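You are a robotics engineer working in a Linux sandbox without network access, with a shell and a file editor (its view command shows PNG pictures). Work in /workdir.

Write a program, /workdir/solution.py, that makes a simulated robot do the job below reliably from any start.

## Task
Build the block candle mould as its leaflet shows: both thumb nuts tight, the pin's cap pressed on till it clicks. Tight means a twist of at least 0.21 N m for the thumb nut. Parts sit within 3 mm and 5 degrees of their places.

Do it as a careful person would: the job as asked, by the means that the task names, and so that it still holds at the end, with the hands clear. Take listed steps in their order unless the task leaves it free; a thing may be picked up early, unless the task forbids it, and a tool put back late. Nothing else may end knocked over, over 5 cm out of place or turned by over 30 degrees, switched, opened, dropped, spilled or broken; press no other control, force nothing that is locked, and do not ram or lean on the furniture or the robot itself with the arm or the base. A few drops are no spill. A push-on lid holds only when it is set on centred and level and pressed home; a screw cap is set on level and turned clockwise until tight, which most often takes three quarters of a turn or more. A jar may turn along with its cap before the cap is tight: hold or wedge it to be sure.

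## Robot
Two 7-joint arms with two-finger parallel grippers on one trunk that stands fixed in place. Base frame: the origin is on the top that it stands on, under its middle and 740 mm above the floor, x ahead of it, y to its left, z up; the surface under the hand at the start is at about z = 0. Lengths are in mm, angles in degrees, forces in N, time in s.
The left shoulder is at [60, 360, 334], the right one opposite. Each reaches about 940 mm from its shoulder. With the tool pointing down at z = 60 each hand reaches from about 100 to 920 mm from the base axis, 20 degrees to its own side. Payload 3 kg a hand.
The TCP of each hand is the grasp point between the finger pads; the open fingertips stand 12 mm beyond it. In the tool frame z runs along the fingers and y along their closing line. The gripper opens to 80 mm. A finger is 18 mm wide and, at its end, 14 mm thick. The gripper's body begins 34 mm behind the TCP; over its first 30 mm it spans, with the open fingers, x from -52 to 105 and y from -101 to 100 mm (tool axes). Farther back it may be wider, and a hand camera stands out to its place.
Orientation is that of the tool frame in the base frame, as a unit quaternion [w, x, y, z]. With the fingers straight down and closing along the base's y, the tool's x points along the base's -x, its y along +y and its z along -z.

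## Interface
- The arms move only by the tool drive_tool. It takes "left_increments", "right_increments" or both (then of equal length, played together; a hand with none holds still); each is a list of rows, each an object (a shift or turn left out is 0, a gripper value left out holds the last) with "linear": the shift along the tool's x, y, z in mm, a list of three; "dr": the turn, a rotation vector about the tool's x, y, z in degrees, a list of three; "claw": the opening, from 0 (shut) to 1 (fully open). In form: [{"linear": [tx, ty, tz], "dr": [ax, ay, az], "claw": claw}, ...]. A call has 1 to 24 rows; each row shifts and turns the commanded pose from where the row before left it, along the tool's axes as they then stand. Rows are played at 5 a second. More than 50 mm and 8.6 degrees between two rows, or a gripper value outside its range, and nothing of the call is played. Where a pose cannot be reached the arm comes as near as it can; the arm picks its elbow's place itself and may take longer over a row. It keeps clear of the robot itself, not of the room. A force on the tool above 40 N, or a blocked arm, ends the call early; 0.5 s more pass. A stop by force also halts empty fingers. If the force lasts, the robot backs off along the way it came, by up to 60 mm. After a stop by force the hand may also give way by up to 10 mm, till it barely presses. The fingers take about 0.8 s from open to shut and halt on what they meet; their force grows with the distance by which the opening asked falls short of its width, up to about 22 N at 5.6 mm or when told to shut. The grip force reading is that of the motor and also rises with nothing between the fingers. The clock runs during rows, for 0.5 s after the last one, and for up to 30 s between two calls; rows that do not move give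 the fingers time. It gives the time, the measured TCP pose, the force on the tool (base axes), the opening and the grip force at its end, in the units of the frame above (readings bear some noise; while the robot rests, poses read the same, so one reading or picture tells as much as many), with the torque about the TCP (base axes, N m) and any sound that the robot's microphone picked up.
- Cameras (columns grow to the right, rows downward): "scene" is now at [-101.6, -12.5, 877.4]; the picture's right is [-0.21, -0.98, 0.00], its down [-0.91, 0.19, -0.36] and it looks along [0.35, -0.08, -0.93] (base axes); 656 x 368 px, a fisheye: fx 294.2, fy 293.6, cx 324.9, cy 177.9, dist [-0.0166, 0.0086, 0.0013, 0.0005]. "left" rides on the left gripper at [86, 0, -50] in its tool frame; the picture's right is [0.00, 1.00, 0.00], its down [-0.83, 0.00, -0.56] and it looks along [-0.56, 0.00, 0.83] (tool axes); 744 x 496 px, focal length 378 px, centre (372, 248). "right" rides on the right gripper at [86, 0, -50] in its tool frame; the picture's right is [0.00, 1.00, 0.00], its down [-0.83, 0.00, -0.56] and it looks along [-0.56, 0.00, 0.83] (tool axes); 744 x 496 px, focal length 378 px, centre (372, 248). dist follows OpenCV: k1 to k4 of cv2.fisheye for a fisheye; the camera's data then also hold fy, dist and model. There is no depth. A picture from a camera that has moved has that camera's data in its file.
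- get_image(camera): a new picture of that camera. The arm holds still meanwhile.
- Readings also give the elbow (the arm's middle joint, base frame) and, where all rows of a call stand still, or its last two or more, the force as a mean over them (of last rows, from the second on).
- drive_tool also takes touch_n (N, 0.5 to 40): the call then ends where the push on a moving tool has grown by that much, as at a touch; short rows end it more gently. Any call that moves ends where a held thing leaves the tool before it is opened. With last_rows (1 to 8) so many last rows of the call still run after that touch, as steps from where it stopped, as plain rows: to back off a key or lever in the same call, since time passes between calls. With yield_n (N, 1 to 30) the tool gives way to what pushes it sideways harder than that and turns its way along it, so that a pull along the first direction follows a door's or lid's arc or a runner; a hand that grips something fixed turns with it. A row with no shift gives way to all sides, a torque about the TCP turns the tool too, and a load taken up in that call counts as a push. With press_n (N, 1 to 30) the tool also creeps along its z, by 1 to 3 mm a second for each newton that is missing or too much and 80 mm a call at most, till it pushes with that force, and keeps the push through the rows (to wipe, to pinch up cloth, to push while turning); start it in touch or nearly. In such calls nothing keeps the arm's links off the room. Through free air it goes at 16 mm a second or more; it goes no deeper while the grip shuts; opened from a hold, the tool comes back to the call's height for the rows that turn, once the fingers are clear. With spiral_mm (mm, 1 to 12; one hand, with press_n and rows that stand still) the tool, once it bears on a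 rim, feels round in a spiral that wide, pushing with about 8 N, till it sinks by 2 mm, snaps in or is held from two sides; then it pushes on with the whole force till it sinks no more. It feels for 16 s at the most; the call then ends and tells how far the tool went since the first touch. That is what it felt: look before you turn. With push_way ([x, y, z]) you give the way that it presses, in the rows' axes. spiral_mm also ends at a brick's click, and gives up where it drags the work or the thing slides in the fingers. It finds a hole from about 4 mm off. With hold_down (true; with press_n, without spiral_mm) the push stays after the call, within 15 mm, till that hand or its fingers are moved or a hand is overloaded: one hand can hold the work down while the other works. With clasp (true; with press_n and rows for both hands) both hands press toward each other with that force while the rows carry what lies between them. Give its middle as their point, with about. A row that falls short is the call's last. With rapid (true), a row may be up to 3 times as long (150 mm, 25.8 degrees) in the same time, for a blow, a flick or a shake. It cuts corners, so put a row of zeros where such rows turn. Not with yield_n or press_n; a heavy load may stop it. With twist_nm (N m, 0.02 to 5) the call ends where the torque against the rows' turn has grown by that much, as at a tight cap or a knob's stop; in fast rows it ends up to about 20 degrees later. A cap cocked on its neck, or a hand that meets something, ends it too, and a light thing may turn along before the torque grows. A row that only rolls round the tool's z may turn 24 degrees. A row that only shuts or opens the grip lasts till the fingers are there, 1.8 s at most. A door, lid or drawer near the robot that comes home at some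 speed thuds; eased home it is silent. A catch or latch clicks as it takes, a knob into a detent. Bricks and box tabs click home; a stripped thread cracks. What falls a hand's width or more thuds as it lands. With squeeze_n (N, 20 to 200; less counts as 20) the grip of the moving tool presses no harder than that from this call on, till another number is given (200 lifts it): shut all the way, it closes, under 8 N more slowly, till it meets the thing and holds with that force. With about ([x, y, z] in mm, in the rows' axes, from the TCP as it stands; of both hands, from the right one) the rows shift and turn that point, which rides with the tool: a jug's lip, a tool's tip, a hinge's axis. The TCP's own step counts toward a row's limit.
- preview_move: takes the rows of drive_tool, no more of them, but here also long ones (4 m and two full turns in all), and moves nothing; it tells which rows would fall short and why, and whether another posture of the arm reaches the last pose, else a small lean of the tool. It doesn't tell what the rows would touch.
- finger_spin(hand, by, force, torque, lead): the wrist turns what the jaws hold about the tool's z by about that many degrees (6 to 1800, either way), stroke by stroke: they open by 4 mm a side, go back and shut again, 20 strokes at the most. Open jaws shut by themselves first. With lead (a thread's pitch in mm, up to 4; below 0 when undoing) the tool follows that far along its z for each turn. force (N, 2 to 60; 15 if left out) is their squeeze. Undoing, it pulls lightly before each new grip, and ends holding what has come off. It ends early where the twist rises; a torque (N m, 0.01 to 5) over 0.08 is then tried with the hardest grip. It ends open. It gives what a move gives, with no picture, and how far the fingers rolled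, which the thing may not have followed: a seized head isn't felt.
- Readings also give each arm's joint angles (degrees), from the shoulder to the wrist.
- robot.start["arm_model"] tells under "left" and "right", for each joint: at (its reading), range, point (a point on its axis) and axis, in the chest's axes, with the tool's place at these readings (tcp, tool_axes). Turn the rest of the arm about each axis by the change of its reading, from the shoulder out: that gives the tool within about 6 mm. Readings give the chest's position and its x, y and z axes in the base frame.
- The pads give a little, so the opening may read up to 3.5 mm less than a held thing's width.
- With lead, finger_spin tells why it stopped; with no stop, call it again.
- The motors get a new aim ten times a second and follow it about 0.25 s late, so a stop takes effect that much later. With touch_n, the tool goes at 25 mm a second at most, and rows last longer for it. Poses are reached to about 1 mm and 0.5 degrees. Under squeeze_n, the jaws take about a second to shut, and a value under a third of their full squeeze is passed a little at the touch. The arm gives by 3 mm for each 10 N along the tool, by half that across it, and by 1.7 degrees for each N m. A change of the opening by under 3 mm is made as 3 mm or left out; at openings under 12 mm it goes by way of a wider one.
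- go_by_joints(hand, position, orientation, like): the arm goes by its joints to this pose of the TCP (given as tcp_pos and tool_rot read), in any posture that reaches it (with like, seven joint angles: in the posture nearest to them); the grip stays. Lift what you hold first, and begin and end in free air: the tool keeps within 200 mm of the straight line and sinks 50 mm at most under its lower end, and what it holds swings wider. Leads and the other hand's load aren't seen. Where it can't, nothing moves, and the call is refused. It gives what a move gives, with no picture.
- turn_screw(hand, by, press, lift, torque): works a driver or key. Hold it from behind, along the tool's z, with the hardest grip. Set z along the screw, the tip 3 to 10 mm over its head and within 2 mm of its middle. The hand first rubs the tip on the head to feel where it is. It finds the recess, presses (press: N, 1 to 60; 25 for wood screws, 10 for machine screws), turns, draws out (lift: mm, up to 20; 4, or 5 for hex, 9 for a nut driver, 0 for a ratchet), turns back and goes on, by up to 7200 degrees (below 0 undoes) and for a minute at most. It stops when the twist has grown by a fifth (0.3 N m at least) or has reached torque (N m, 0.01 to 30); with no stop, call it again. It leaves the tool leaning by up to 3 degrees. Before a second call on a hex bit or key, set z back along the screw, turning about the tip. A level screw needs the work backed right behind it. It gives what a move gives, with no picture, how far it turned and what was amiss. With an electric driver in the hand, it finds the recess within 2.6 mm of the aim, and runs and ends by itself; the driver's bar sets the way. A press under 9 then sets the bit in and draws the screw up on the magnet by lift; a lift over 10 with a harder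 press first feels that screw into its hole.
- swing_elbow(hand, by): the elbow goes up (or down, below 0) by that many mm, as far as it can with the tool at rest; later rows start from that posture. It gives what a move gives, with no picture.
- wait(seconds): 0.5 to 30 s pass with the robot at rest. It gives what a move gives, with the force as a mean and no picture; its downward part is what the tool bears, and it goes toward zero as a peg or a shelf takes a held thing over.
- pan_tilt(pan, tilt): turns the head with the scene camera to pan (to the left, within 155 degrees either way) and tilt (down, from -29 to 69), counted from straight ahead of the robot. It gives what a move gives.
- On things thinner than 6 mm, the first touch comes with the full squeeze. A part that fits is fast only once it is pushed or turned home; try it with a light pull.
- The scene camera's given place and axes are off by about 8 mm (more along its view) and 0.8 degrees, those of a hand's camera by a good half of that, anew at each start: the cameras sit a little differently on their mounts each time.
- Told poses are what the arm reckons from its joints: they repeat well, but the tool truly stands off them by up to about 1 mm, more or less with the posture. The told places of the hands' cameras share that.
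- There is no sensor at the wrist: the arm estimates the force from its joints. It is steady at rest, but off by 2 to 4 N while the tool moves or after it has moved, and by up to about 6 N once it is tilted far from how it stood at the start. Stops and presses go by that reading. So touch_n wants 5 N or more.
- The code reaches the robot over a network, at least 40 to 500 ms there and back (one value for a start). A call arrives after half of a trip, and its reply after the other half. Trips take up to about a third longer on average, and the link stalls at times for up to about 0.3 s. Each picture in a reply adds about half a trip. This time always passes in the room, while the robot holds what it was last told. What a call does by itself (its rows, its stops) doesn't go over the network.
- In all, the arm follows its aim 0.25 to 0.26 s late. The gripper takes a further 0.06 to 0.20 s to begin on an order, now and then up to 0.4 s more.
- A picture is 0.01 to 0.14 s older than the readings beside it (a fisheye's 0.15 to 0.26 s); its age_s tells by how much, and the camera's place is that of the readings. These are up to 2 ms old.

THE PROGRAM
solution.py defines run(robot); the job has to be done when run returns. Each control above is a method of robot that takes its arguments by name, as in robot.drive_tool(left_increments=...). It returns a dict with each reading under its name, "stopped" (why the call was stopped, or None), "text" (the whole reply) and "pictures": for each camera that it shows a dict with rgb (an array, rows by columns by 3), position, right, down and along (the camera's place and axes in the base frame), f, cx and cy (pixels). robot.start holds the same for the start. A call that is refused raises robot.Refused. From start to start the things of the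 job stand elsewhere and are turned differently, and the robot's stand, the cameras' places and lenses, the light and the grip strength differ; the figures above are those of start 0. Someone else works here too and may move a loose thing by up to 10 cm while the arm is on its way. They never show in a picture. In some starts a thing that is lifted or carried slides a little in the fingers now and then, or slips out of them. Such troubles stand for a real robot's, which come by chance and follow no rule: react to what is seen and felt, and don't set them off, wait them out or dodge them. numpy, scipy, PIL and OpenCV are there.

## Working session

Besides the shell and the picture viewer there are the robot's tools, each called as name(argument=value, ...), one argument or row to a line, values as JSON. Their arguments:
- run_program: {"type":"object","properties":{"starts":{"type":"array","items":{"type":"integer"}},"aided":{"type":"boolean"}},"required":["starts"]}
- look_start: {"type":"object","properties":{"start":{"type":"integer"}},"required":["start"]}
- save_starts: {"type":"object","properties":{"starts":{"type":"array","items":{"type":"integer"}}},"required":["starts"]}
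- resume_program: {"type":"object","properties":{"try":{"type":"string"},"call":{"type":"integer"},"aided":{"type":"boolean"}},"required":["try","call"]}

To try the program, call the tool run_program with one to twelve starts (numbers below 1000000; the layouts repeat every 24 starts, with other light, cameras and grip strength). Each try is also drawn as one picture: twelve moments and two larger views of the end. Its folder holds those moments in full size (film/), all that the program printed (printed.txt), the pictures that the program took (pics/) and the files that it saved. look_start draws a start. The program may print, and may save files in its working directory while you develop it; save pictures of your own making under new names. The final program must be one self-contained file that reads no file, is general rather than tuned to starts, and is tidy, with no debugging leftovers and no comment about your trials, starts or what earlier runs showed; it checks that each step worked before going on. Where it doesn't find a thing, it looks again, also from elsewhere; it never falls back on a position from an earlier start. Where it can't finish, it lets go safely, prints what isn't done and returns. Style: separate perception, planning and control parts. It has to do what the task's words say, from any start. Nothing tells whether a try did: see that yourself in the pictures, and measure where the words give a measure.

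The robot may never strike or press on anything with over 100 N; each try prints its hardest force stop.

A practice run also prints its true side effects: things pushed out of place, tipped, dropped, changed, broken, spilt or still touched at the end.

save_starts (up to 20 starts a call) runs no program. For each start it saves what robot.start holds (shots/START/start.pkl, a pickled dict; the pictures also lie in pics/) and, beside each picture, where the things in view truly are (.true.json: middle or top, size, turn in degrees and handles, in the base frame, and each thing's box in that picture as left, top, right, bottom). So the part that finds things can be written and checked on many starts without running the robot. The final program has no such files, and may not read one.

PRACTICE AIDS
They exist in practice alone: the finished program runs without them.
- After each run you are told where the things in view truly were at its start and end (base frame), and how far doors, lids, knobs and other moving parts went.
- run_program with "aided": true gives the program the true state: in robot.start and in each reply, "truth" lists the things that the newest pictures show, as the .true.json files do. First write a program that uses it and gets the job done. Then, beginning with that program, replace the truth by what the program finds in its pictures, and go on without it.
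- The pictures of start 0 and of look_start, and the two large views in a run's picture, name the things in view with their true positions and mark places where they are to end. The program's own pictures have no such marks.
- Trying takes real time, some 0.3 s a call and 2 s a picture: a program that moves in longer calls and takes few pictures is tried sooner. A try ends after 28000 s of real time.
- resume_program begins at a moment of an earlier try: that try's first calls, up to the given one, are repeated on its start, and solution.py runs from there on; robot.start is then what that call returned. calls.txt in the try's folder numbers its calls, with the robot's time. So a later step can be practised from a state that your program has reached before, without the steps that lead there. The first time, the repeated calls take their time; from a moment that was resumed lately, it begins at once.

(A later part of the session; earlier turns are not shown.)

```bash
cd /workdir; cat src/10_geometry.py src/20_kit.py
```

```text
"""Builds the block candle mould as its leaflet shows.

The file has five parts: geometry, the kit, perception, planning and control, and then the job.
Lengths are in mm and angles in degrees; poses are 4 x 4 matrices in the robot's base frame.
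"""
import copy
import itertools
from dataclasses import dataclass, field

import cv2
import numpy as np
from scipy.optimize import least_squares
from scipy.spatial import cKDTree
from scipy.spatial.transform import Rotation


class Trouble(Exception):
    """A step did not work; the text says what was seen or felt."""


# ================================================================================================
# Geometry
# ================================================================================================

def shift(x=0.0, y=0.0, z=0.0):
    pose = np.eye(4)
    pose[:3, 3] = x, y, z
    return pose


def turn(x=0.0, y=0.0, z=0.0):
    """The turn about the rotation vector (x, y, z)."""
    pose = np.eye(4)
    pose[:3, :3] = cv2.Rodrigues(np.radians([float(x), float(y), float(z)]))[0]
    return pose


def upright(x, y, z=0.0, yaw=0.0):
    return shift(x, y, z) @ turn(z=yaw)


def nudge(step):
    """The pose of six numbers: a shift, then a rotation vector."""
    return shift(*step[:3]) @ turn(*step[3:6])


def as_step(pose):
    return np.r_[pose[:3, 3], Rotation.from_matrix(pose[:3, :3]).as_rotvec(degrees=True)]


def inverse(pose):
    return np.linalg.inv(pose)


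def between(start, end, length, angle=8.0):
    """Poses in equal steps on the straight way from one pose to another, without the first."""
    step = as_step(inverse(start) @ end)
    count = int(np.ceil(max(np.linalg.norm(step[:3]) / length, np.linalg.norm(step[3:]) / angle, 1e-6)))
    return [start @ nudge(step * (k + 1) / count) for k in range(count)]


def carry(pose, points):
    return np.asarray(points, float) @ pose[:3, :3].T + pose[:3, 3]


def yaw_of(pose):
    return float(np.degrees(np.arctan2(pose[1, 0], pose[0, 0])))


def tilt_of(pose):
    return float(np.degrees(np.arccos(np.clip(pose[2, 2], -1, 1))))


def turned_like(pose, yaw):
    """A pose turned on the spot about the upright."""
    return upright(*pose[:3, 3], yaw) @ shift(*-pose[:3, 3]) @ pose


def levelled(pose, z):
    return upright(*pose[:2, 3], z, yaw_of(pose))


def apart(first, second):
    """The level distance between two poses."""
    return float(np.linalg.norm(first[:2, 3] - second[:2, 3]))


def is_near(first, second, length, angle):
    step = as_step(inverse(first) @ second)
    return np.linalg.norm(step[:3]) <= length and np.linalg.norm(step[3:]) <= angle


def unit(vectors):
    return vectors / np.maximum(np.linalg.norm(vectors, axis=-1, keepdims=True), 1e-9)


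def box(x, y, z):
    """A box from its three (low, high) spans; a single number is a half width."""
    return np.array([(-span, span) if np.isscalar(span) else span for span in (x, y, z)], float).T


def drum(radius, span, x=0.0):
    """Boxes that about fill an upright cylinder from within."""
    halves = [radius * np.array([np.cos(angle), np.sin(angle)])
              for angle in np.radians([45] if radius < 4 else [17, 45, 73])]
    return [box((x - along, x + along), across, span) for along, across in halves]


def box_distance(points, boxes):
    """Signed distances of points (..., 3) from each of the boxes: (..., number of boxes)."""
    boxes = np.asarray(boxes)
    out = np.maximum(boxes[:, 0] - points[..., None, :], points[..., None, :] - boxes[:, 1])
    return np.linalg.norm(np.maximum(out, 0), axis=-1) + np.minimum(out.max(axis=-1), 0)


def box_skin(solid, spacing):
    """Points on the faces of a box."""
    axes = [np.linspace(low, high, int(np.ceil((high - low) / spacing)) + 1) for low, high in solid.T]
    grid = np.stack(np.meshgrid(*axes), -1).reshape(-1, 3)
    return grid[((grid == solid[0]) | (grid == solid[1])).any(axis=1)]


def rectangle(half_x, half_y, x=0.0, y=0.0):
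    return np.array([[-1, -1], [1, -1], [1, 1], [-1, 1]]) * [half_x, half_y] + [x, y]


def ring(radius, sides, x=0.0, y=0.0):
    angles = np.arange(sides) * 2 * np.pi / sides
    return np.c_[x + radius * np.cos(angles), y + radius * np.sin(angles)]


UP = np.array([0.0, 0.0, 1.0])
FINGERS_DOWN = np.diag([-1.0, 1.0, -1.0, 1.0])


# ================================================================================================
# The kit
# ================================================================================================

class Shape:
    """The edges that a camera can see of a thing, and boxes that fill it."""

    def __init__(self, spacing, *solids):
        self.spacing = spacing
        self.solids = np.array(solids)
        self.skin = np.concatenate([box_skin(solid, max(5.0, spacing)) for solid in solids])
        self.corners = np.concatenate([box_skin(solid, 999) for solid in solids])
        self.edges = np.zeros((0, 4, 3))  # a point, the edge's way, and the normals of its two faces
        self.rods, self.domes = [], []

    def line(self, start, end, face, other_face):
        start, way = np.array(start, float), np.subtract(end, start)
        count = max(1, round(np.linalg.norm(way) / self.spacing) - 1)
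        samples = [[start + way * (k + 1) / (count + 1), unit(way), face, other_face]
                   for k in range(count)]
        self.edges = np.concatenate([self.edges, samples])
        return self

    def rim(self, outline, z, up=1, hole=False):
        """The border of a face that looks up or down; outlines run anticlockwise."""
        for start, end in zip(outline, np.roll(outline, -1, axis=0)):
            side = [0, 0, up] if hole else np.cross([*unit(end - start), 0], [0, 0, 1])
            self.line([*start, z], [*end, z], [0, 0, up], side)
        return self

    def prism(self, outline, low, high):
        ways = np.c_[unit(np.roll(outline, -1, axis=0) - outline), np.zeros(len(outline))]
        for corner, before, after in zip(outline, np.roll(ways, 1, axis=0), ways):
            if np.cross(before, after)[2] > 0:
                self.line([*corner, low], [*corner, high], *np.cross([before, after], [0, 0, 1]))
        return self.rim(outline, high).rim(outline, low, up=-1)

    def bore(self, outline, low, high):
        return self.rim(outline, high, hole=True).rim(outline, low, up=-1, hole=True)

    def dome(self, radius, top, fillet):
        """The rounded upper border of a round thing, which shows only on the far side."""
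        self.domes.append((radius - fillet, top - fillet, fillet))
        return self

    def rod(self, radius, low, high, x=0.0):
        self.rods.append((radius, low, high, x))
        return self

    def joined(self, parts):
        """This shape with others on it, which are given with their places, turned by quarter turns."""
        whole = copy.copy(self)
        for shape, place in parts:
            edges = shape.edges @ place[:3, :3].T
            edges[:, 0] += place[:3, 3]
            whole.edges = np.concatenate([whole.edges, edges[::3]])
            whole.solids = np.concatenate([whole.solids, np.sort(carry(place, shape.solids), axis=1)])
        return whole

    def seen_from(self, eye):
        """Points on the edges that face an eye, and the edges' ways there."""
        facing = np.einsum('nk,nfk->nf', unit(eye - self.edges[:, 0]), self.edges[:, 2:]).max(axis=1)
        seen = [self.edges[facing > 0.12, :2]]
        for radius, low, high, x in self.rods:
            off = eye[:2] - [x, 0]
            if np.linalg.norm(off) > 2 * radius:
                heights = np.linspace(low, high, round((high - low) / self.spacing) + 2)[1:-1]
                for side in (1, -1):
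                    angle = np.arctan2(off[1], off[0]) + side * np.arccos(radius / np.linalg.norm(off))
                    seen.append([[[x + radius * np.cos(angle), radius * np.sin(angle), z], [0, 0, 1]]
                                 for z in heights])
        for radius, z, fillet in self.domes:
            outward = level_spots(ring(1, 40 if radius > 3 else 16), 0)
            along, up = outward @ eye - radius, eye[2] - z
            slope = np.arctan2(up, along) - np.arccos(fillet / np.maximum(np.hypot(along, up), fillet))
            points = outward * (radius + fillet * np.cos(slope))[:, None] + np.outer(z + fillet * np.sin(slope), UP)
            ways = unit(np.roll(points, -1, axis=0) - np.roll(points, 1, axis=0))
            seen.append(np.stack([points, ways], axis=1)[(slope > 0.05) & (slope < np.pi / 2)])
        return np.concatenate(seen).transpose(1, 0, 2)


def level_spots(outline, z):
    return np.c_[outline, np.full(len(outline), z)]


def axis_spots(low, high):
    return np.outer(np.linspace(low, high, 6), [0, 0, 1])


BASE_TOP, POST_TOP, BAR_TOP, STUD_TIP, STUD_X, SOCKET_AT = 21.0, 107.0, 125.0, 138.0, 78.0, 36.0
THREAD, LEAD = 6.5, 1.0  # how far a nut is screwed down from where it drops to, and how far with each turn
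SOCKETS = rectangle(SOCKET_AT, SOCKET_AT)


def base_shape():
    studs = [solid for x in (-STUD_X, STUD_X)
             for solid in drum(6, (BASE_TOP, POST_TOP), x) + drum(3, (POST_TOP, STUD_TIP), x)]
    shape = Shape(3.0, box(95, 56, (0, BASE_TOP)), *studs).prism(rectangle(95, 56), 0, BASE_TOP)
    shape.rim(rectangle(24, 24), BASE_TOP, hole=True)
    for x, y in SOCKETS:
        shape.rim(rectangle(9.5, 9.5, x, y), BASE_TOP, hole=True)
    for x in (-STUD_X, STUD_X):
        shape.rod(6, BASE_TOP, POST_TOP, x).rod(3, POST_TOP + 2, STUD_TIP - 2, x)
    return shape


def post_shape():
    side = np.array([(-9, -9), (-2.5, -9), (-2.5, -5), (2.5, -5), (2.5, -9)])
    outline = np.concatenate([side @ turn(z=90 * k)[:2, :2].T for k in range(4)])
    ribs = [box(x, y, (0, 100)) for x in ((-9, -2.5), (2.5, 9)) for y in ((-9, -2.5), (2.5, 9))]
    shape = Shape(5.0, box(5, 5, (0, 100)), *ribs).prism(outline, 0, 100)
    shape.spacing = 1.3
    return shape.rim(outline, 100).rim(outline, 0, up=-1)


def wall_shape():
    shape = Shape(4.0, box(30.5, 2, (0, 86))).prism(rectangle(30.5, 2), 0, 86)
    shape.spacing = 1.0
    for x in (-30.5, 30.5):
        for z, up in ((0, -1), (86, 1)):
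            shape.line([x, -2, z], [x, 2, z], [0, 0, up], [np.sign(x), 0, 0])
    return shape


def frame_shape():
    half = np.array([(-47, -47), (47, -47), (47, -13), (90, -13), (90, 13), (47, 13)])
    rails = [box(*spans, (0, 10)) for rail in ((-47, -29), (29, 47))
             for spans in ((47, rail), (rail, 47))]
    shape = Shape(3.0, *rails, box((47, 90), 13, (0, 10)), box((-90, -47), 13, (0, 10)))
    shape.prism(np.r_[half, -half], 0, 10).prism(rectangle(29, 29)[::-1], 0, 10)
    return shape.bore(ring(3.75, 12, STUD_X), 0, 10).bore(ring(3.75, 12, -STUD_X), 0, 10)


def bar_shape():
    shape = Shape(3.0, box(90, 9, (0, 8))).prism(rectangle(90, 9), 0, 8).bore(ring(3.3, 12), 0, 8)
    return shape.bore(ring(3.75, 12, STUD_X), 0, 8).bore(ring(3.75, 12, -STUD_X), 0, 8)


def rack_shape():
    shape = Shape(5.0, box(73.3, 126.2, (0, 18))).prism(rectangle(73.3, 126.2), 0, 18)
    for x, y in rectangle(25, 25, -26.5, 78.5):
        shape.rim(rectangle(10, 10, x, y), 18, hole=True)
    return shape.rim(ring(11.4, 24, 50.4, 78.5), 18, hole=True)


@dataclass(eq=False)
class Hold:
    """A way to hold a part: the tool's pose in the part's frame, and the width between the fingers."""
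    pose: np.ndarray
    width: float
    cost: float = 0.0
    rough: bool = False  # good only for moving the part to a better spot


def holds(width, floor, places, yaws, pitches=(0, 12, -12, 25, -25, 38, -38, 50)):
    """Holds whose fingertips reach down to a floor, at places (x, y) of the part turned by yaws."""
    found = []
    for (rank, (x, y)), yaw, pitch in itertools.product(enumerate(places), yaws, pitches):
        lean = np.radians(abs(pitch))
        at = turn(z=yaw) @ shift(x, y, floor + 12 * np.cos(lean) + 9 * np.sin(lean))
        found.append(Hold(at @ FINGERS_DOWN @ turn(y=pitch), width, abs(pitch) / 12 + 0.3 * rank))
    return found


def rough_holds(width, rim, yaws, cost=4.0):
    """Holds on the near side of a low part by a leaning hand, whose fingertips reach just past a rim."""
    leans = ((-12, 2, 11.3), (-18, 2, 12.3), (-24, 2, 13.1), (46, 2, 11.1), (51, 6, 9))  # pitch, floor, reach
    return [Hold(hold.pose, width, cost + floor / 4 + 4 / bite, True) for pitch, floor, reach in leans
            for bite in (6, 2) for hold in holds(width, floor, [(np.sign(pitch) * (rim + reach - bite), 0)], yaws, [pitch])]


@dataclass(eq=False)
class Kind:
    """One sort of thing. Its frame has the origin under its middle and z up, as it is built in."""
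    name: str
    shape: Shape
    paint: str
    spots: np.ndarray  # points inside it, where a camera sees its paint
    period: float = 180.0  # the turn about z after which it looks the same
    rests: tuple = (np.eye(4),)  # the ways it can lie on the table
    holds: list = field(default_factory=list)

    @property
    def twins(self):
        """The turns that leave it looking the same."""
        return [turn(z=yaw) for yaw in np.arange(0, 360, self.period or 22.5)]


BASE = Kind('base', base_shape(), 'metal', level_spots(np.r_[[(0, 0)], rectangle(88, 49)], 18))
RACK = Kind('rack', rack_shape(), 'wood', period=360.0,
            spots=level_spots(np.r_[[(30, 0)], rectangle(45, 118, 20), rectangle(18, 40, 45)], 16))
LEAFLET = Kind('leaflet', Shape(12.0, box(210, (0, 4), (0, 297))).prism(rectangle(210, 2, 0, 2), 0, 297),
               'paper', np.array([(x, 2, 6) for x in (0, -200, -100, 100, 200)]), 360.0, (turn(x=-27),))
REST = Kind('rest', Shape(5.0, box(42, 75, (0, 12))), 'wood', np.zeros((0, 3)))
PAD = Kind('pad', Shape(2.0, box(23, 23, (0, 14))).prism(rectangle(23, 23), 0, 14)
           .rim(ring(11, 24), 14, hole=True), 'pink', level_spots(ring(17, 8), 12), 90.0)
PIN = Kind('pin', Shape(3.0, *drum(2, (0, 118)), *drum(10, (0, 5))).rod(2, 6, 117)
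           .rim(ring(10, 24), 5).rim(ring(10, 24), 0, up=-1).dome(2, 118, 0.5), 'metal', axis_spots(5, 110), 0.0)
POST = Kind('post', post_shape(), 'metal', axis_spots(25, 95), 90.0)
WALL_SPOTS = np.array([(x, 0, z) for z in (50, 80) for x in (0, -20, 20)])
FLUTED_WALL = Kind('fluted wall', wall_shape(), 'teal', WALL_SPOTS)
SMOOTH_WALL = Kind('smooth wall', wall_shape(), 'amber', WALL_SPOTS)
FRAME = Kind('frame', frame_shape(), 'black',
             level_spots(np.r_[ring(38, 4), rectangle(38, 38), [(62, 0), (-62, 0)]], 8),
             rests=(shift(z=12),))
BAR = Kind('bar', bar_shape(), 'red', level_spots([(x, 0) for x in (12, -12, 45, -45, 66, -66)], 6),
           rests=(shift(z=12),))
NUT = Kind('nut', Shape(2.0, *drum(13.8, (4, 14))).rim(ring(13.8, 36), 14).rod(13.8, 4, 14)
           .rim(ring(13.8, 36), 4, up=-1).rim(ring(3.25, 12), 14, hole=True),
           'brass', level_spots(ring(8.5, 6), 12), 0.0)
CAP = Kind('cap', Shape(1.5, *drum(9, (0, 14))).rim(ring(9, 36), 0, up=-1).rod(9, 0, 12)
           .dome(9, 15, 3), 'black', level_spots(np.r_[[(0, 0)], ring(4, 5)], 8), 0.0)
RACKED = (PIN, POST, FLUTED_WALL, SMOOTH_WALL)

HALVES, QUARTERS, ALL_ROUND = (0, 180), (0, 90, 180, 270), np.arange(0, 360, 22.5)
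PAD.holds = holds(46, 5.5, [(0, 0), (-15, 0), (15, 0)], QUARTERS, (0, 15, -15, 30, -30, -38, 50))
PAD.holds += [hold for skew in (0, 10, -10, 20, -20)
              for hold in rough_holds(46 + abs(skew) / 2, 19 - abs(skew) / 3, np.add(QUARTERS, skew), 4 + abs(skew) / 8)]
PIN.holds = holds(4, 98, [(0, 0)], ALL_ROUND)
POST.holds = holds(18, 77, [(0, 0)], QUARTERS)
FLUTED_WALL.holds = SMOOTH_WALL.holds = holds(61, 71, [(0, 0)], (90, 270))
FRAME.holds = holds(18, 1, [(17, 38), (17, -38), (-17, 38), (-17, -38)], HALVES) + holds(
    26, 1, [(60, 0), (-60, 0)], HALVES)
BAR.holds = holds(18, 1, [(-14, 0), (14, 0), (-45, 0), (45, 0)], HALVES)
NUT.holds = holds(27.5, 3, [(0, 0)], ALL_ROUND) + rough_holds(27.5, 0, np.arange(0, 360, 11.25))
CAP.holds = holds(18, 2, [(0, 0)], ALL_ROUND) + rough_holds(18, 0, np.arange(0, 360, 11.25))
# The base is taken by the web between two sockets, with a corner of each fingertip in one of them.
BASE.holds = [hold for pitch in (40, -28) for hold in holds(50, 14.5, [(np.sign(pitch) * 38, 0)], (90, 270), [pitch])]
# Poses of the shut fingers with their tips, or the lower edge of these, just over the cap's middle.
CAP_PUSHES = [hold for pitch, x in ((0, 0), (20, -4.4), (-20, 4.4), (35, -0.5), (-35, 0.5))
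              for hold in holds(0, 19, [(x, 0)], ALL_ROUND, [pitch])]


@dataclass(eq=False)
class Seat:
    """Where a part belongs on another, and through what depth it is guided on its way down."""
    kind: Kind
    place: np.ndarray
    depth: float
    on: object = None
    drops: tuple = (0,)  # the heights above its place at which it may be let go
    guides: list = field(default_factory=list)  # the seats of the parts whose tops lead it in
    part: object = None  # what sits in it
    fast: bool = False  # whether that is screwed tight or has clicked home

    @property
    def pose(self):
        return self.place if self.on is None else self.on.pose @ self.place

    @property
    def mouth(self):
        """Its pose, moved as far as the tops of its guides stand off their own places."""
        if not self.guides:
            return self.pose
        tops = [[0, 0, guide.kind.shape.corners[:, 2].max()] for guide in self.guides]
        due = np.array([carry(guide.pose, top) for guide, top in zip(self.guides, tops)])[:, :2] @ [1, 1j]
        seen = np.array([carry(guide.part.pose, top) for guide, top in zip(self.guides, tops)])[:, :2] @ [1, 1j]
        off = (seen - due).mean()
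        yaw = np.angle((seen[-1] - seen[0]) * np.conj(due[-1] - due[0]), deg=True) if len(due) > 1 else 0
        return shift(off.real, off.imag) @ self.pose @ turn(z=yaw)


def leaflet_steps(base):
    """The seats of the leaflet's steps 2 to 9, in their order."""
    pad = Seat(PAD, shift(z=17), 4, base, drops=(0, 1))
    pin = Seat(PIN, shift(z=26), 5, base, guides=[pad])
    posts = [Seat(POST, shift(x, y, 7), 14, base) for x, y in SOCKETS]
    walls = [Seat(kind, turn(z=90 * k) @ shift(0, -SOCKET_AT, BASE_TOP), POST_TOP - BASE_TOP, base,
                  drops=(17,), guides=[posts[k], posts[(k + 1) % 4]])
             for kind, k in ((FLUTED_WALL, 1), (FLUTED_WALL, 3), (SMOOTH_WALL, 0), (SMOOTH_WALL, 2))]
    return [pad, pin, *posts, *walls, Seat(FRAME, shift(z=107), 31, base), Seat(BAR, shift(z=117), 27, base, guides=[pin]),
            *(Seat(NUT, shift(x, 0, BAR_TOP + THREAD), 6.5, base) for x in (-STUD_X, STUD_X)),
            Seat(CAP, shift(z=136), 8, base, guides=[pin])]


def rack_slots(rack):
    """The rack's slots; either kind of wall may stand in those of the walls."""
    return [Seat(PIN, shift(50.4, 78.5, 5), 13, rack),
            *(Seat(POST, shift(x, y, 5), 13, rack) for x, y in rectangle(25, 25, -26.5, 78.5)),
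            *(Seat(kind, shift(-26.5, 3.5 - 38 * k, 5), 13, rack)
              for k in range(4) for kind in (FLUTED_WALL, SMOOTH_WALL))]


@dataclass(eq=False)
class Thing:
    """A thing in the room. Its place is counted from what it stands on, and moves with that."""
    kind: Kind
    place: np.ndarray
    on: object = None
    drift: np.ndarray = field(default_factory=shift)  # how far off its place the latest pictures show it

    @property
    def anchor(self):
        return self.place if self.on is None else self.on.pose @ self.place

    @property
    def pose(self):
        return self.anchor @ self.drift

    def put(self, pose, on=None):
        self.place, self.on, self.drift = pose if on is None else inverse(on.pose) @ pose, on, shift()


def hand_solids(opening):
    """Boxes that fill the gripper and its camera, in the tool frame; the first six are the fingers."""
    fingers = [box(half, np.sort(side * (opening / 2 + np.array(out))), span) for side in (1, -1)
               for half, out, span in ((9, (0, 14), (-10, 12)), (10.5, (0, 21), (-22, -10)),
                                       (10.5, (0, 27), (-35, -22)))]
    return np.array([*fingers, box(22, 101, (-103, -34)), box((-52, -22), 16, (-76, -38)),
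                     box((76, 117), 14, (-80, -41)), box((22, 100), 14, (-103, -66)),
                     box(45, 45, (-170, -100))])
```

```bash
cd /workdir; cat src/30_perception.py
```

```text
# ================================================================================================
# Perception
# ================================================================================================

# Spans of hue (degrees), saturation, and brightness as a share of the picture's median.
PAINTS = {
    'metal': ((0, 360), (0, 0.3), (0.25, 9)), 'paper': ((0, 360), (0, 0.35), (0.5, 9)),
    'black': ((0, 360), (0, 0.45), (0, 0.7)), 'wood': ((18, 48), (0.2, 0.75), (0.3, 9)),
    'pink': ((305, 368), (0.12, 0.6), (0.5, 9)), 'red': ((345, 378), (0.4, 1), (0.3, 9)),
    'brass': ((25, 62), (0.5, 1), (0.3, 9)), 'teal': ((140, 215), (0.12, 1), (0.15, 9)),
    'amber': ((20, 55), (0.2, 0.9), (0.25, 9)),
}
LYING = (4, 4, 0.7, 0.3, 0.3, 4)  # how far a first guess at a thing on the table may be off
UNSEEN = 0.35  # what an edge counts for where a picture can't show it


@dataclass
class Sighting:
    pose: np.ndarray
    support: float  # the share of the edge points in view that lie on an edge of the picture
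    points: int


def best_of(sightings):
    return max(sightings, key=lambda seen: seen.support, default=Sighting(shift(), 0.0, 0))


class View:
    """One picture of a hand camera, with the pose of the tool and the camera's place on it."""

    def __init__(self, picture, tool, mount, opening):
        self.rgb = picture['rgb'].astype(np.float32)
        self.focal, self.centre = picture['f'], np.array([picture['cx'], picture['cy']]) - 0.5
        self.tool, self.mount, self.opening = tool, mount, opening
        self.in_front = [(tool, hand_solids(opening)[:6])]
        self._maps = {}

    def past(self, pose, solids):
        """The same picture, blind also where it shows a part in the hand."""
        view = copy.copy(self)
        view.in_front, view._maps = [*self.in_front, (pose, solids)], {}
        return view

    @property
    def camera(self):
        return self.tool @ self.mount

    @property
    def eye(self):
        return self.camera[:3, 3]

    def pixels(self, points):
        local = (points - self.eye) @ self.camera[:3, :3]
        return local[..., :2] / np.maximum(local[..., 2:], 1e-3) * self.focal + self.centre

    def cells(self, points):
        """Rows and columns of points; those outside the picture fall on its border."""
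        at = np.clip(self.pixels(points) + 0.5, 0, np.array(self.rgb.shape[1::-1]) - 1).astype(int)
        return at[..., 1], at[..., 0]

    def _kept(self, key, make):
        if key not in self._maps:
            self._maps[key] = make()
        return self._maps[key]

    @property
    def blind(self):
        """The picture's border, and where it shows the fingers."""
        def make():
            mask = np.ones(self.rgb.shape[:2], np.uint8)
            mask[6:-6, 6:-6] = 0
            for pose, solids in self.in_front:
                for solid in solids:
                    skin = carry(pose, box_skin(solid, 20))
                    ahead = self.pixels(skin[(skin - self.eye) @ self.camera[:3, 2] > 10])
                    if len(ahead):
                        cv2.fillConvexPoly(mask, cv2.convexHull(ahead.round().astype(np.int32)), 1)
            return cv2.dilate(mask, np.ones((5, 5), np.uint8)) > 0
        return self._kept('blind', make)

    def painted(self, paint):
        """1 where the picture shows a paint, 0 where it doesn't, a half where it is blind or dazzled."""
        def make():
            hue, saturation, value = cv2.split(cv2.cvtColor(cv2.blur(self.rgb, (3, 3)), cv2.COLOR_RGB2HSV))
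            hues, *spans = PAINTS[paint]
            mask = (hue - hues[0]) % 360 <= hues[1] - hues[0]
            for levels, (low, high) in zip((saturation, value / np.median(value[~self.blind])), spans):
                mask &= (levels >= low) & (levels <= high)
            glare = (value > 235) & ~mask
            return np.where(self.blind | glare, 0.5, mask).astype(np.float32)
        return self._kept(paint, make)

    def edge_maps(self, spread):
        """For eight ways of an edge: how clear an edge of that way lies within so many pixels."""
        def make():
            smooth = cv2.GaussianBlur(self.rgb, (0, 0), 0.8)
            gx, gy = (cv2.Sobel(smooth, -1, *order, scale=1 / 8) for order in ((1, 0), (0, 1)))
            rises = [np.linalg.norm(gy * np.float32(np.cos(way)) - gx * np.float32(np.sin(way)), axis=2)
                     for way in np.arange(8) * np.pi / 8]
            disc = cv2.getStructuringElement(cv2.MORPH_ELLIPSE, (2 * spread + 1,) * 2)
            maps = []
            for k in range(8):
                clear = np.clip((rises[k] - 1.5 * rises[k - 4] - 1) / 8, 0, 1)
                clear = cv2.blur(cv2.dilate(clear, disc), (spread | 1, spread | 1))
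                maps.append(np.where(self.blind, UNSEEN, clear))
            return np.array(maps, np.float32)
        return self._kept(spread, make)

    def sees(self, points, blockers):
        """Which points are in the picture and behind none of the (pose, boxes) blockers."""
        seen = ~self.blind[self.cells(points)]
        for pose, solids in blockers:
            starts = carry(inverse(pose), points)[:, None]
            ways = unit(carry(inverse(pose), self.eye) - starts) + 1e-9
            low, high = (solids[:, 0] + 0.3 - starts) / ways, (solids[:, 1] - 0.3 - starts) / ways
            enter, leave = np.minimum(low, high).max(axis=2), np.maximum(low, high).min(axis=2)
            near = np.linalg.norm(self.eye - points, axis=1)[:, None]
            seen &= ~((leave > 1.5) & (enter < leave) & (enter < near)).any(axis=1)
        return seen

    def edge_offsets(self, at, across, reach):
        """How far across, in pixels, the picture's edge lies from each point, and if there is one."""
        steps = np.arange(-reach - 1, reach + 1.01, 0.5)
        beside = np.array([-1, 0, 1])[:, None] * (across[:, None, None, ::-1] * [1, -1])
        grid = at[:, None, None] + steps[:, None, None] * across[:, None, None] + beside
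        samples = cv2.remap(self.rgb, grid.reshape(len(at), -1, 2).astype(np.float32), None, cv2.INTER_CUBIC)
        profile = samples.reshape(len(at), len(steps), 3, 3).mean(axis=2)
        rise = np.linalg.norm(profile[:, 2:] - profile[:, :-2], axis=2)
        before, here, after, steps = rise[:, :-2], rise[:, 1:-1], rise[:, 2:], steps[2:-2]
        merit = here * (here >= before) * (here >= after) * np.exp(-0.5 * (steps / reach) ** 2)
        best = np.arange(len(at)), merit.argmax(axis=1)
        bend = np.minimum(before - 2 * here + after, -1e-6)[best]
        return steps[best[1]] + np.clip(0.25 * (before - after)[best] / bend, -0.25, 0.25), merit[best] > 6

    def outline(self, shape, pose, blockers):
        """The edge points of a shape that this picture should show, and the edges' ways."""
        points, ways = shape.seen_from(carry(inverse(pose), self.eye))
        seen = self.sees(carry(pose, points), [*blockers, (pose, shape.solids)])
        return points[seen], ways[seen]


def fit(views, shape, start, pivot, slack, blockers=(), reaches=(4, 3, 2, 1.5, 1.5)):
    """Draws a pose onto the pictures' edges. Slack is how far it may be off, in the pivot's axes."""
    def placed(step):
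        return pivot @ nudge(step) @ inverse(pivot) @ start

    step, stiffness = np.zeros(6), 1 / np.square(slack)
    for reach in reaches:
        pose, rows = placed(step), [np.zeros((0, 8))]
        for view in views:
            points, ways = view.outline(shape, pose, blockers)
            if len(points):
                at = view.pixels(carry(pose, points))
                across = unit(view.pixels(carry(pose, points + 0.1 * ways)) - at)[:, ::-1] * [1, -1]
                slopes = [((view.pixels(carry(placed(step + small), points)) - at) * across).sum(axis=1)
                          for small in np.eye(6) * 0.01]
                rows.append(np.c_[np.transpose(slopes) / 0.01, np.transpose(view.edge_offsets(at, across, reach))])
        rows = np.concatenate(rows)
        slopes, offsets, found, change = rows[:, :6], rows[:, 6], rows[:, 7] > 0, np.zeros(6)
        for _ in range(5):
            weights = found / (1 + ((offsets - slopes @ change) / max(0.35, reach / 4)) ** 2)
            change = np.linalg.solve(slopes.T * weights @ slopes + np.diag(stiffness),
                                     slopes.T * weights @ offsets - stiffness * step)
        step = step + change
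    on_edge = found & (np.abs(offsets - slopes @ change) < 0.8)
    return Sighting(placed(step), on_edge.sum() / max(len(rows), 1), len(rows))


def edge_merit(view, shape, pose, shifts, grain, blockers):
    """How well a shape's edges lie on the picture's when it is moved by each of some close shifts."""
    middle = shift(*shifts.mean(axis=0)) @ pose
    facing = len(shape.seen_from(carry(inverse(middle), view.eye))[0])
    points, ways = view.outline(shape, middle, blockers)
    if not len(points):
        return np.full(len(shifts), UNSEEN)
    some = np.linspace(0, len(points) - 1, min(len(points), 110)).astype(int)
    way = view.pixels(carry(middle, (points + ways)[some])) - view.pixels(carry(middle, points[some]))
    bins = np.round(np.arctan2(way[:, 1], way[:, 0]) * 8 / np.pi).astype(int) % 8
    spread = int(np.clip(0.7 * grain * view.focal / np.linalg.norm(view.eye - middle[:3, 3]), 1, 6))
    merit = view.edge_maps(spread)[(bins, *view.cells(carry(pose, points[some]) + shifts[:, None]))]
    return UNSEEN + (merit.mean(axis=1) - UNSEEN) * len(points) / facing


def paint_merit(views, kind, pose, shifts=np.zeros((1, 3))):
    """The share of a thing's spots that show its paint, when it is moved by each of the shifts."""
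    points = carry(pose, kind.spots) + shifts[:, None]
    return np.mean([view.painted(kind.paint)[view.cells(points)].mean(axis=1) for view in views], axis=0)


def likely_poses(views, shape, trials, grain, blockers):
    """Trials are pairs of a pose and shifts for it. Gives the best of every patch, best first."""
    best = {}
    for pose, shifts in trials:
        patches = (shifts[:, :2] + 25) // 50 @ [1, 1000]
        for patch in np.unique(patches):
            near = shifts[patches == patch]
            merit = np.mean([edge_merit(view, shape, pose, near, grain, blockers) for view in views], axis=0)
            if merit.max() > best.get(patch, (-1,))[0]:
                best[patch] = merit.max(), shift(*near[merit.argmax()]) @ pose
    return [pose for _, pose in sorted(best.values(), key=lambda pair: -pair[0])]


def lattice(step, *halves):
    """Points a step apart in a box around the origin."""
    axes = [np.arange(-(half // step), half // step + 1) * step for half in halves]
    return np.stack(np.meshgrid(*axes, indexing='ij'), -1).reshape(-1, len(halves)).astype(float)


def track(views, shape, pose, slack, blockers, pivot=None):
    """Finds a shape about where it should be: tries poses within twice the slack, then fits the best."""
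    pivot = pose if pivot is None else pivot
    corners = carry(inverse(pivot) @ pose, shape.corners)
    levers = np.radians([np.linalg.norm(np.delete(corners, axis, 1), axis=1).max() for axis in range(3)])
    spans = 2 * np.r_[slack[:3], levers * slack[3:]]
    grain = max(2.5 * np.linalg.norm(views[-1].eye - pose[:3, 3]) / views[-1].focal, spans.max() / 6.1)
    shifts, trials = lattice(grain, *spans[:3]) @ pivot[:3, :3].T, []
    for swing in lattice(grain, *spans[3:]):
        turned = pivot @ turn(*swing / levers) @ inverse(pivot) @ pose
        merit = np.mean([edge_merit(view, shape, turned, shifts, grain, blockers) for view in views], axis=0)
        merit -= 0.02 * (np.linalg.norm(shifts, axis=1) + np.linalg.norm(swing)) / spans.max()
        trials.append((merit.max(), shift(*shifts[merit.argmax()]) @ turned))
    starts = [pose, *(start for _, start in sorted(trials, key=lambda trial: -trial[0])[:2])]
    return best_of(fit(views, shape, start, pivot, slack, blockers, (6, 4, 3, 2, 1.5, 1.5)) for start in starts)


def find_again(views, shape, pose, slack, wide_slack, blockers, pivot=None):
    """Tracks a shape that should not have moved. Gives the sighting and whether it clearly did move."""
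    steady = track(views, shape, pose, slack, blockers, pivot)
    if steady.support < 0.85:
        moved = track(views, shape, pose, wide_slack, blockers, pivot)
        if moved.support > steady.support + 0.15:
            return moved, True
    return steady, False


class Grip:
    """A part in a hand, and what the hand's pictures show of how it sits there."""
    FIRM, SLID = (0.2, 0.6, 0.2, 0.5, 0.1, 0.5), (2, 0.6, 4, 0.5, 4, 0.5)  # slacks in the tool's axes

    def __init__(self, side, thing, hold, pose, opening):
        self.side, self.thing, self.planned, self.opening = side, thing, hold, opening
        self.pose = self.anchor = pose
        self.squash = np.diag([1, opening / hold.width if thing.kind is PAD else 1, 1, 1])
        self.support = 1.0

    @property
    def hold(self):
        if self.planned.rough or is_near(self.planned.pose, inverse(self.pose), 1.5, 1.5):
            return self.planned
        return Hold(inverse(self.pose), self.planned.width)

    def watch(self, view):
        """Fits the part to a picture of its hand. Gives the picture for looking past the part."""
        shape, frame = self.thing.kind.shape, view.tool @ self.squash
        seen, slid = find_again([view], shape, frame @ self.anchor, self.FIRM, self.SLID, (), view.tool)
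        self.support = seen.support
        if seen.support > 0.4:
            self.pose = inverse(frame) @ seen.pose
            self.pose[:3, :3] = Rotation.from_matrix(self.pose[:3, :3]).as_matrix()
            if slid:
                log('  SLID', as_step(self.pose @ inverse(self.anchor)))
                self.anchor = self.pose
        return view.past(view.tool @ self.pose, shape.solids)


def true_mount(views, shape, poses, blockers):
    """The camera's place on the tool that lets a shape's poses in several pictures agree best."""
    marks = [view.outline(shape, pose, blockers)[0][::5] for view, pose in zip(views, poses)]
    seen = [view.pixels(carry(pose, points)) for view, pose, points in zip(views, poses, marks)]

    def misses(steps):
        mount, pose, rows = views[0].mount @ nudge(steps[:6]), poses[0] @ nudge(steps[6:]), []
        for view, points, pixels in zip(views, marks, seen):
            local = carry(inverse(view.tool @ mount) @ pose, points)
            rows.append((local[:, :2] / local[:, 2:] * view.focal + view.centre - pixels).ravel())
        return np.concatenate([*rows, steps[:6] / [5, 5, 5, 0.5, 0.5, 0.5]])

    steps = least_squares(misses, np.zeros(12), loss='soft_l1', f_scale=0.5).x
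    return views[0].mount @ nudge(steps[:6]), float(np.sqrt(np.mean(misses(steps) ** 2)))


class Table:
    """Where pictures from above show the table top bare, and where something covers it."""
    GRAIN, CORNER, CELLS = 3.0, np.array([-90.0, -870.0]), (250, 460)

    def __init__(self, views):
        self.views = views
        grid = np.dstack([np.indices(self.CELLS).transpose(1, 2, 0) * self.GRAIN + self.CORNER,
                          np.zeros(self.CELLS)])
        before_robot = (np.abs(grid[..., :2] - [280, -80]) < [200, 380]).all(axis=2)
        bare = np.zeros(self.CELLS, np.uint8)
        for view in views:
            cells = view.cells(grid)
            tint = np.log(cv2.blur(view.rgb, (3, 3))[cells] + 1) @ [[-0.5, 0.5], [1, 0], [-0.5, -0.5]]
            seen = ~view.blind[cells]
            sample = tint[seen & before_robot]
            green, warm = np.median(sample[sample[:, 0] > np.percentile(sample[:, 0], 45)], axis=0)
            bare |= seen & (np.abs(tint - [1.3 * green, warm]) < [0.78 * green, 0.07]).all(axis=2)
        _, labels, stats, _ = cv2.connectedComponentsWithStats(cv2.morphologyEx(bare, cv2.MORPH_OPEN, np.ones((3, 3))))
        bare = np.uint8((labels > 0) & (stats[labels, cv2.CC_STAT_AREA] > 1000))
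        top = cv2.fillConvexPoly(np.zeros_like(bare), cv2.convexHull(cv2.findNonZero(bare)), 1)
        self.points, self.covered = grid[top > 0], grid[top > bare]
        self._room = cv2.distanceTransform(bare, cv2.DIST_L2, 5) * self.GRAIN

    def room(self, points):
        """How far the table is bare around each point."""
        cells = np.clip((points[..., :2] - self.CORNER) / self.GRAIN + 0.5, 0, np.subtract(self.CELLS, 1)).astype(int)
        return self._room[cells[..., 0], cells[..., 1]]

    def strangers(self, clutter):
        """Points on whatever covers the table ahead of the robot's feet, away from the known things."""
        points = self.covered[(np.abs(self.covered[:, 0] - 320) < 140)]
        return points[clutter.distance(points) > 40][::2] + [0, 0, 36]

    def find(self, kind, blockers, where=None, yaws=None):
        """Sightings of a kind that lies by itself on the table, best first."""
        grain = self.GRAIN * (2 if np.ptp(kind.shape.corners, axis=0).max() > 150 else 1)
        where, trials = self.covered if where is None else where, []
        where = where[((where[:, :2] - self.CORNER) % grain == 0).all(axis=1)]
        for rest in kind.rests:
            rest = shift(*-carry(rest, kind.spots[0])[:2]) @ rest
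            outline = carry(rest, kind.shape.skin)[:, :2]
            step = np.degrees(1.5 * grain / np.linalg.norm(outline, axis=1).max())
            low, high = yaws or (0, kind.period if abs(rest[2, 2]) > 0.99 else 360)
            for yaw in np.arange(low, max(high, low + 1), step):
                pose, shifts = turn(z=yaw) @ rest, where
                for spot in carry(pose, kind.spots):
                    shifts = shifts[self.room(shifts + spot) <= 2 * self.GRAIN]
                shifts = shifts[self._apartness(kind, pose, shifts) >= 0.3]
                trials.append((pose, shifts[paint_merit(self.views, kind, pose, shifts) >= 0.45]))
        found = []
        for pose in likely_poses(self.views, kind.shape, trials, grain, blockers)[:8]:
            seen = fit(self.views, kind.shape, pose, shift(*pose[:3, 3]), LYING, blockers)
            seen.support *= min(1, seen.points / 30) * (1 + paint_merit(self.views, kind, seen.pose)[0]) / 2
            seen.support *= min(1, 0.5 + self._apartness(kind, seen.pose)[0])
            found.append(seen)
        return sorted(found, key=lambda seen: -seen.support)

    def find_near(self, shape, pose, blockers):
        """The best sighting of a large shape that has been pushed along the table from a pose."""
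        shifts = lattice(2 * self.GRAIN, 130, 130, 0)
        trials = [(turned_like(pose, yaw), shifts) for yaw in np.arange(-60, 61, 3)]
        return best_of(fit(self.views, shape, start, shift(*start[:3, 3]), LYING, blockers)
                       for start in likely_poses(self.views, shape, trials, 2 * self.GRAIN, blockers)[:6])

    def _apartness(self, kind, pose, shifts=np.zeros((1, 3))):
        """The share of a band around a thing in which the table is bare."""
        corners = carry(pose, kind.shape.corners)[:, :2].astype(np.float32)
        middle, size, angle = cv2.minAreaRect(corners)
        band = cv2.boxPoints((middle, np.add(size, 18), angle))
        sides = np.roll(band, -1, axis=0) - band
        band = np.concatenate([corner + np.outer(np.arange(0.5, count) / count, side) for corner, side in zip(band, sides)
                               for count in [round(16 * np.linalg.norm(side) / np.linalg.norm(sides, axis=1).sum())]])
        return (self.room(band + shifts[:, None, :2]) > 0).mean(axis=1)
```

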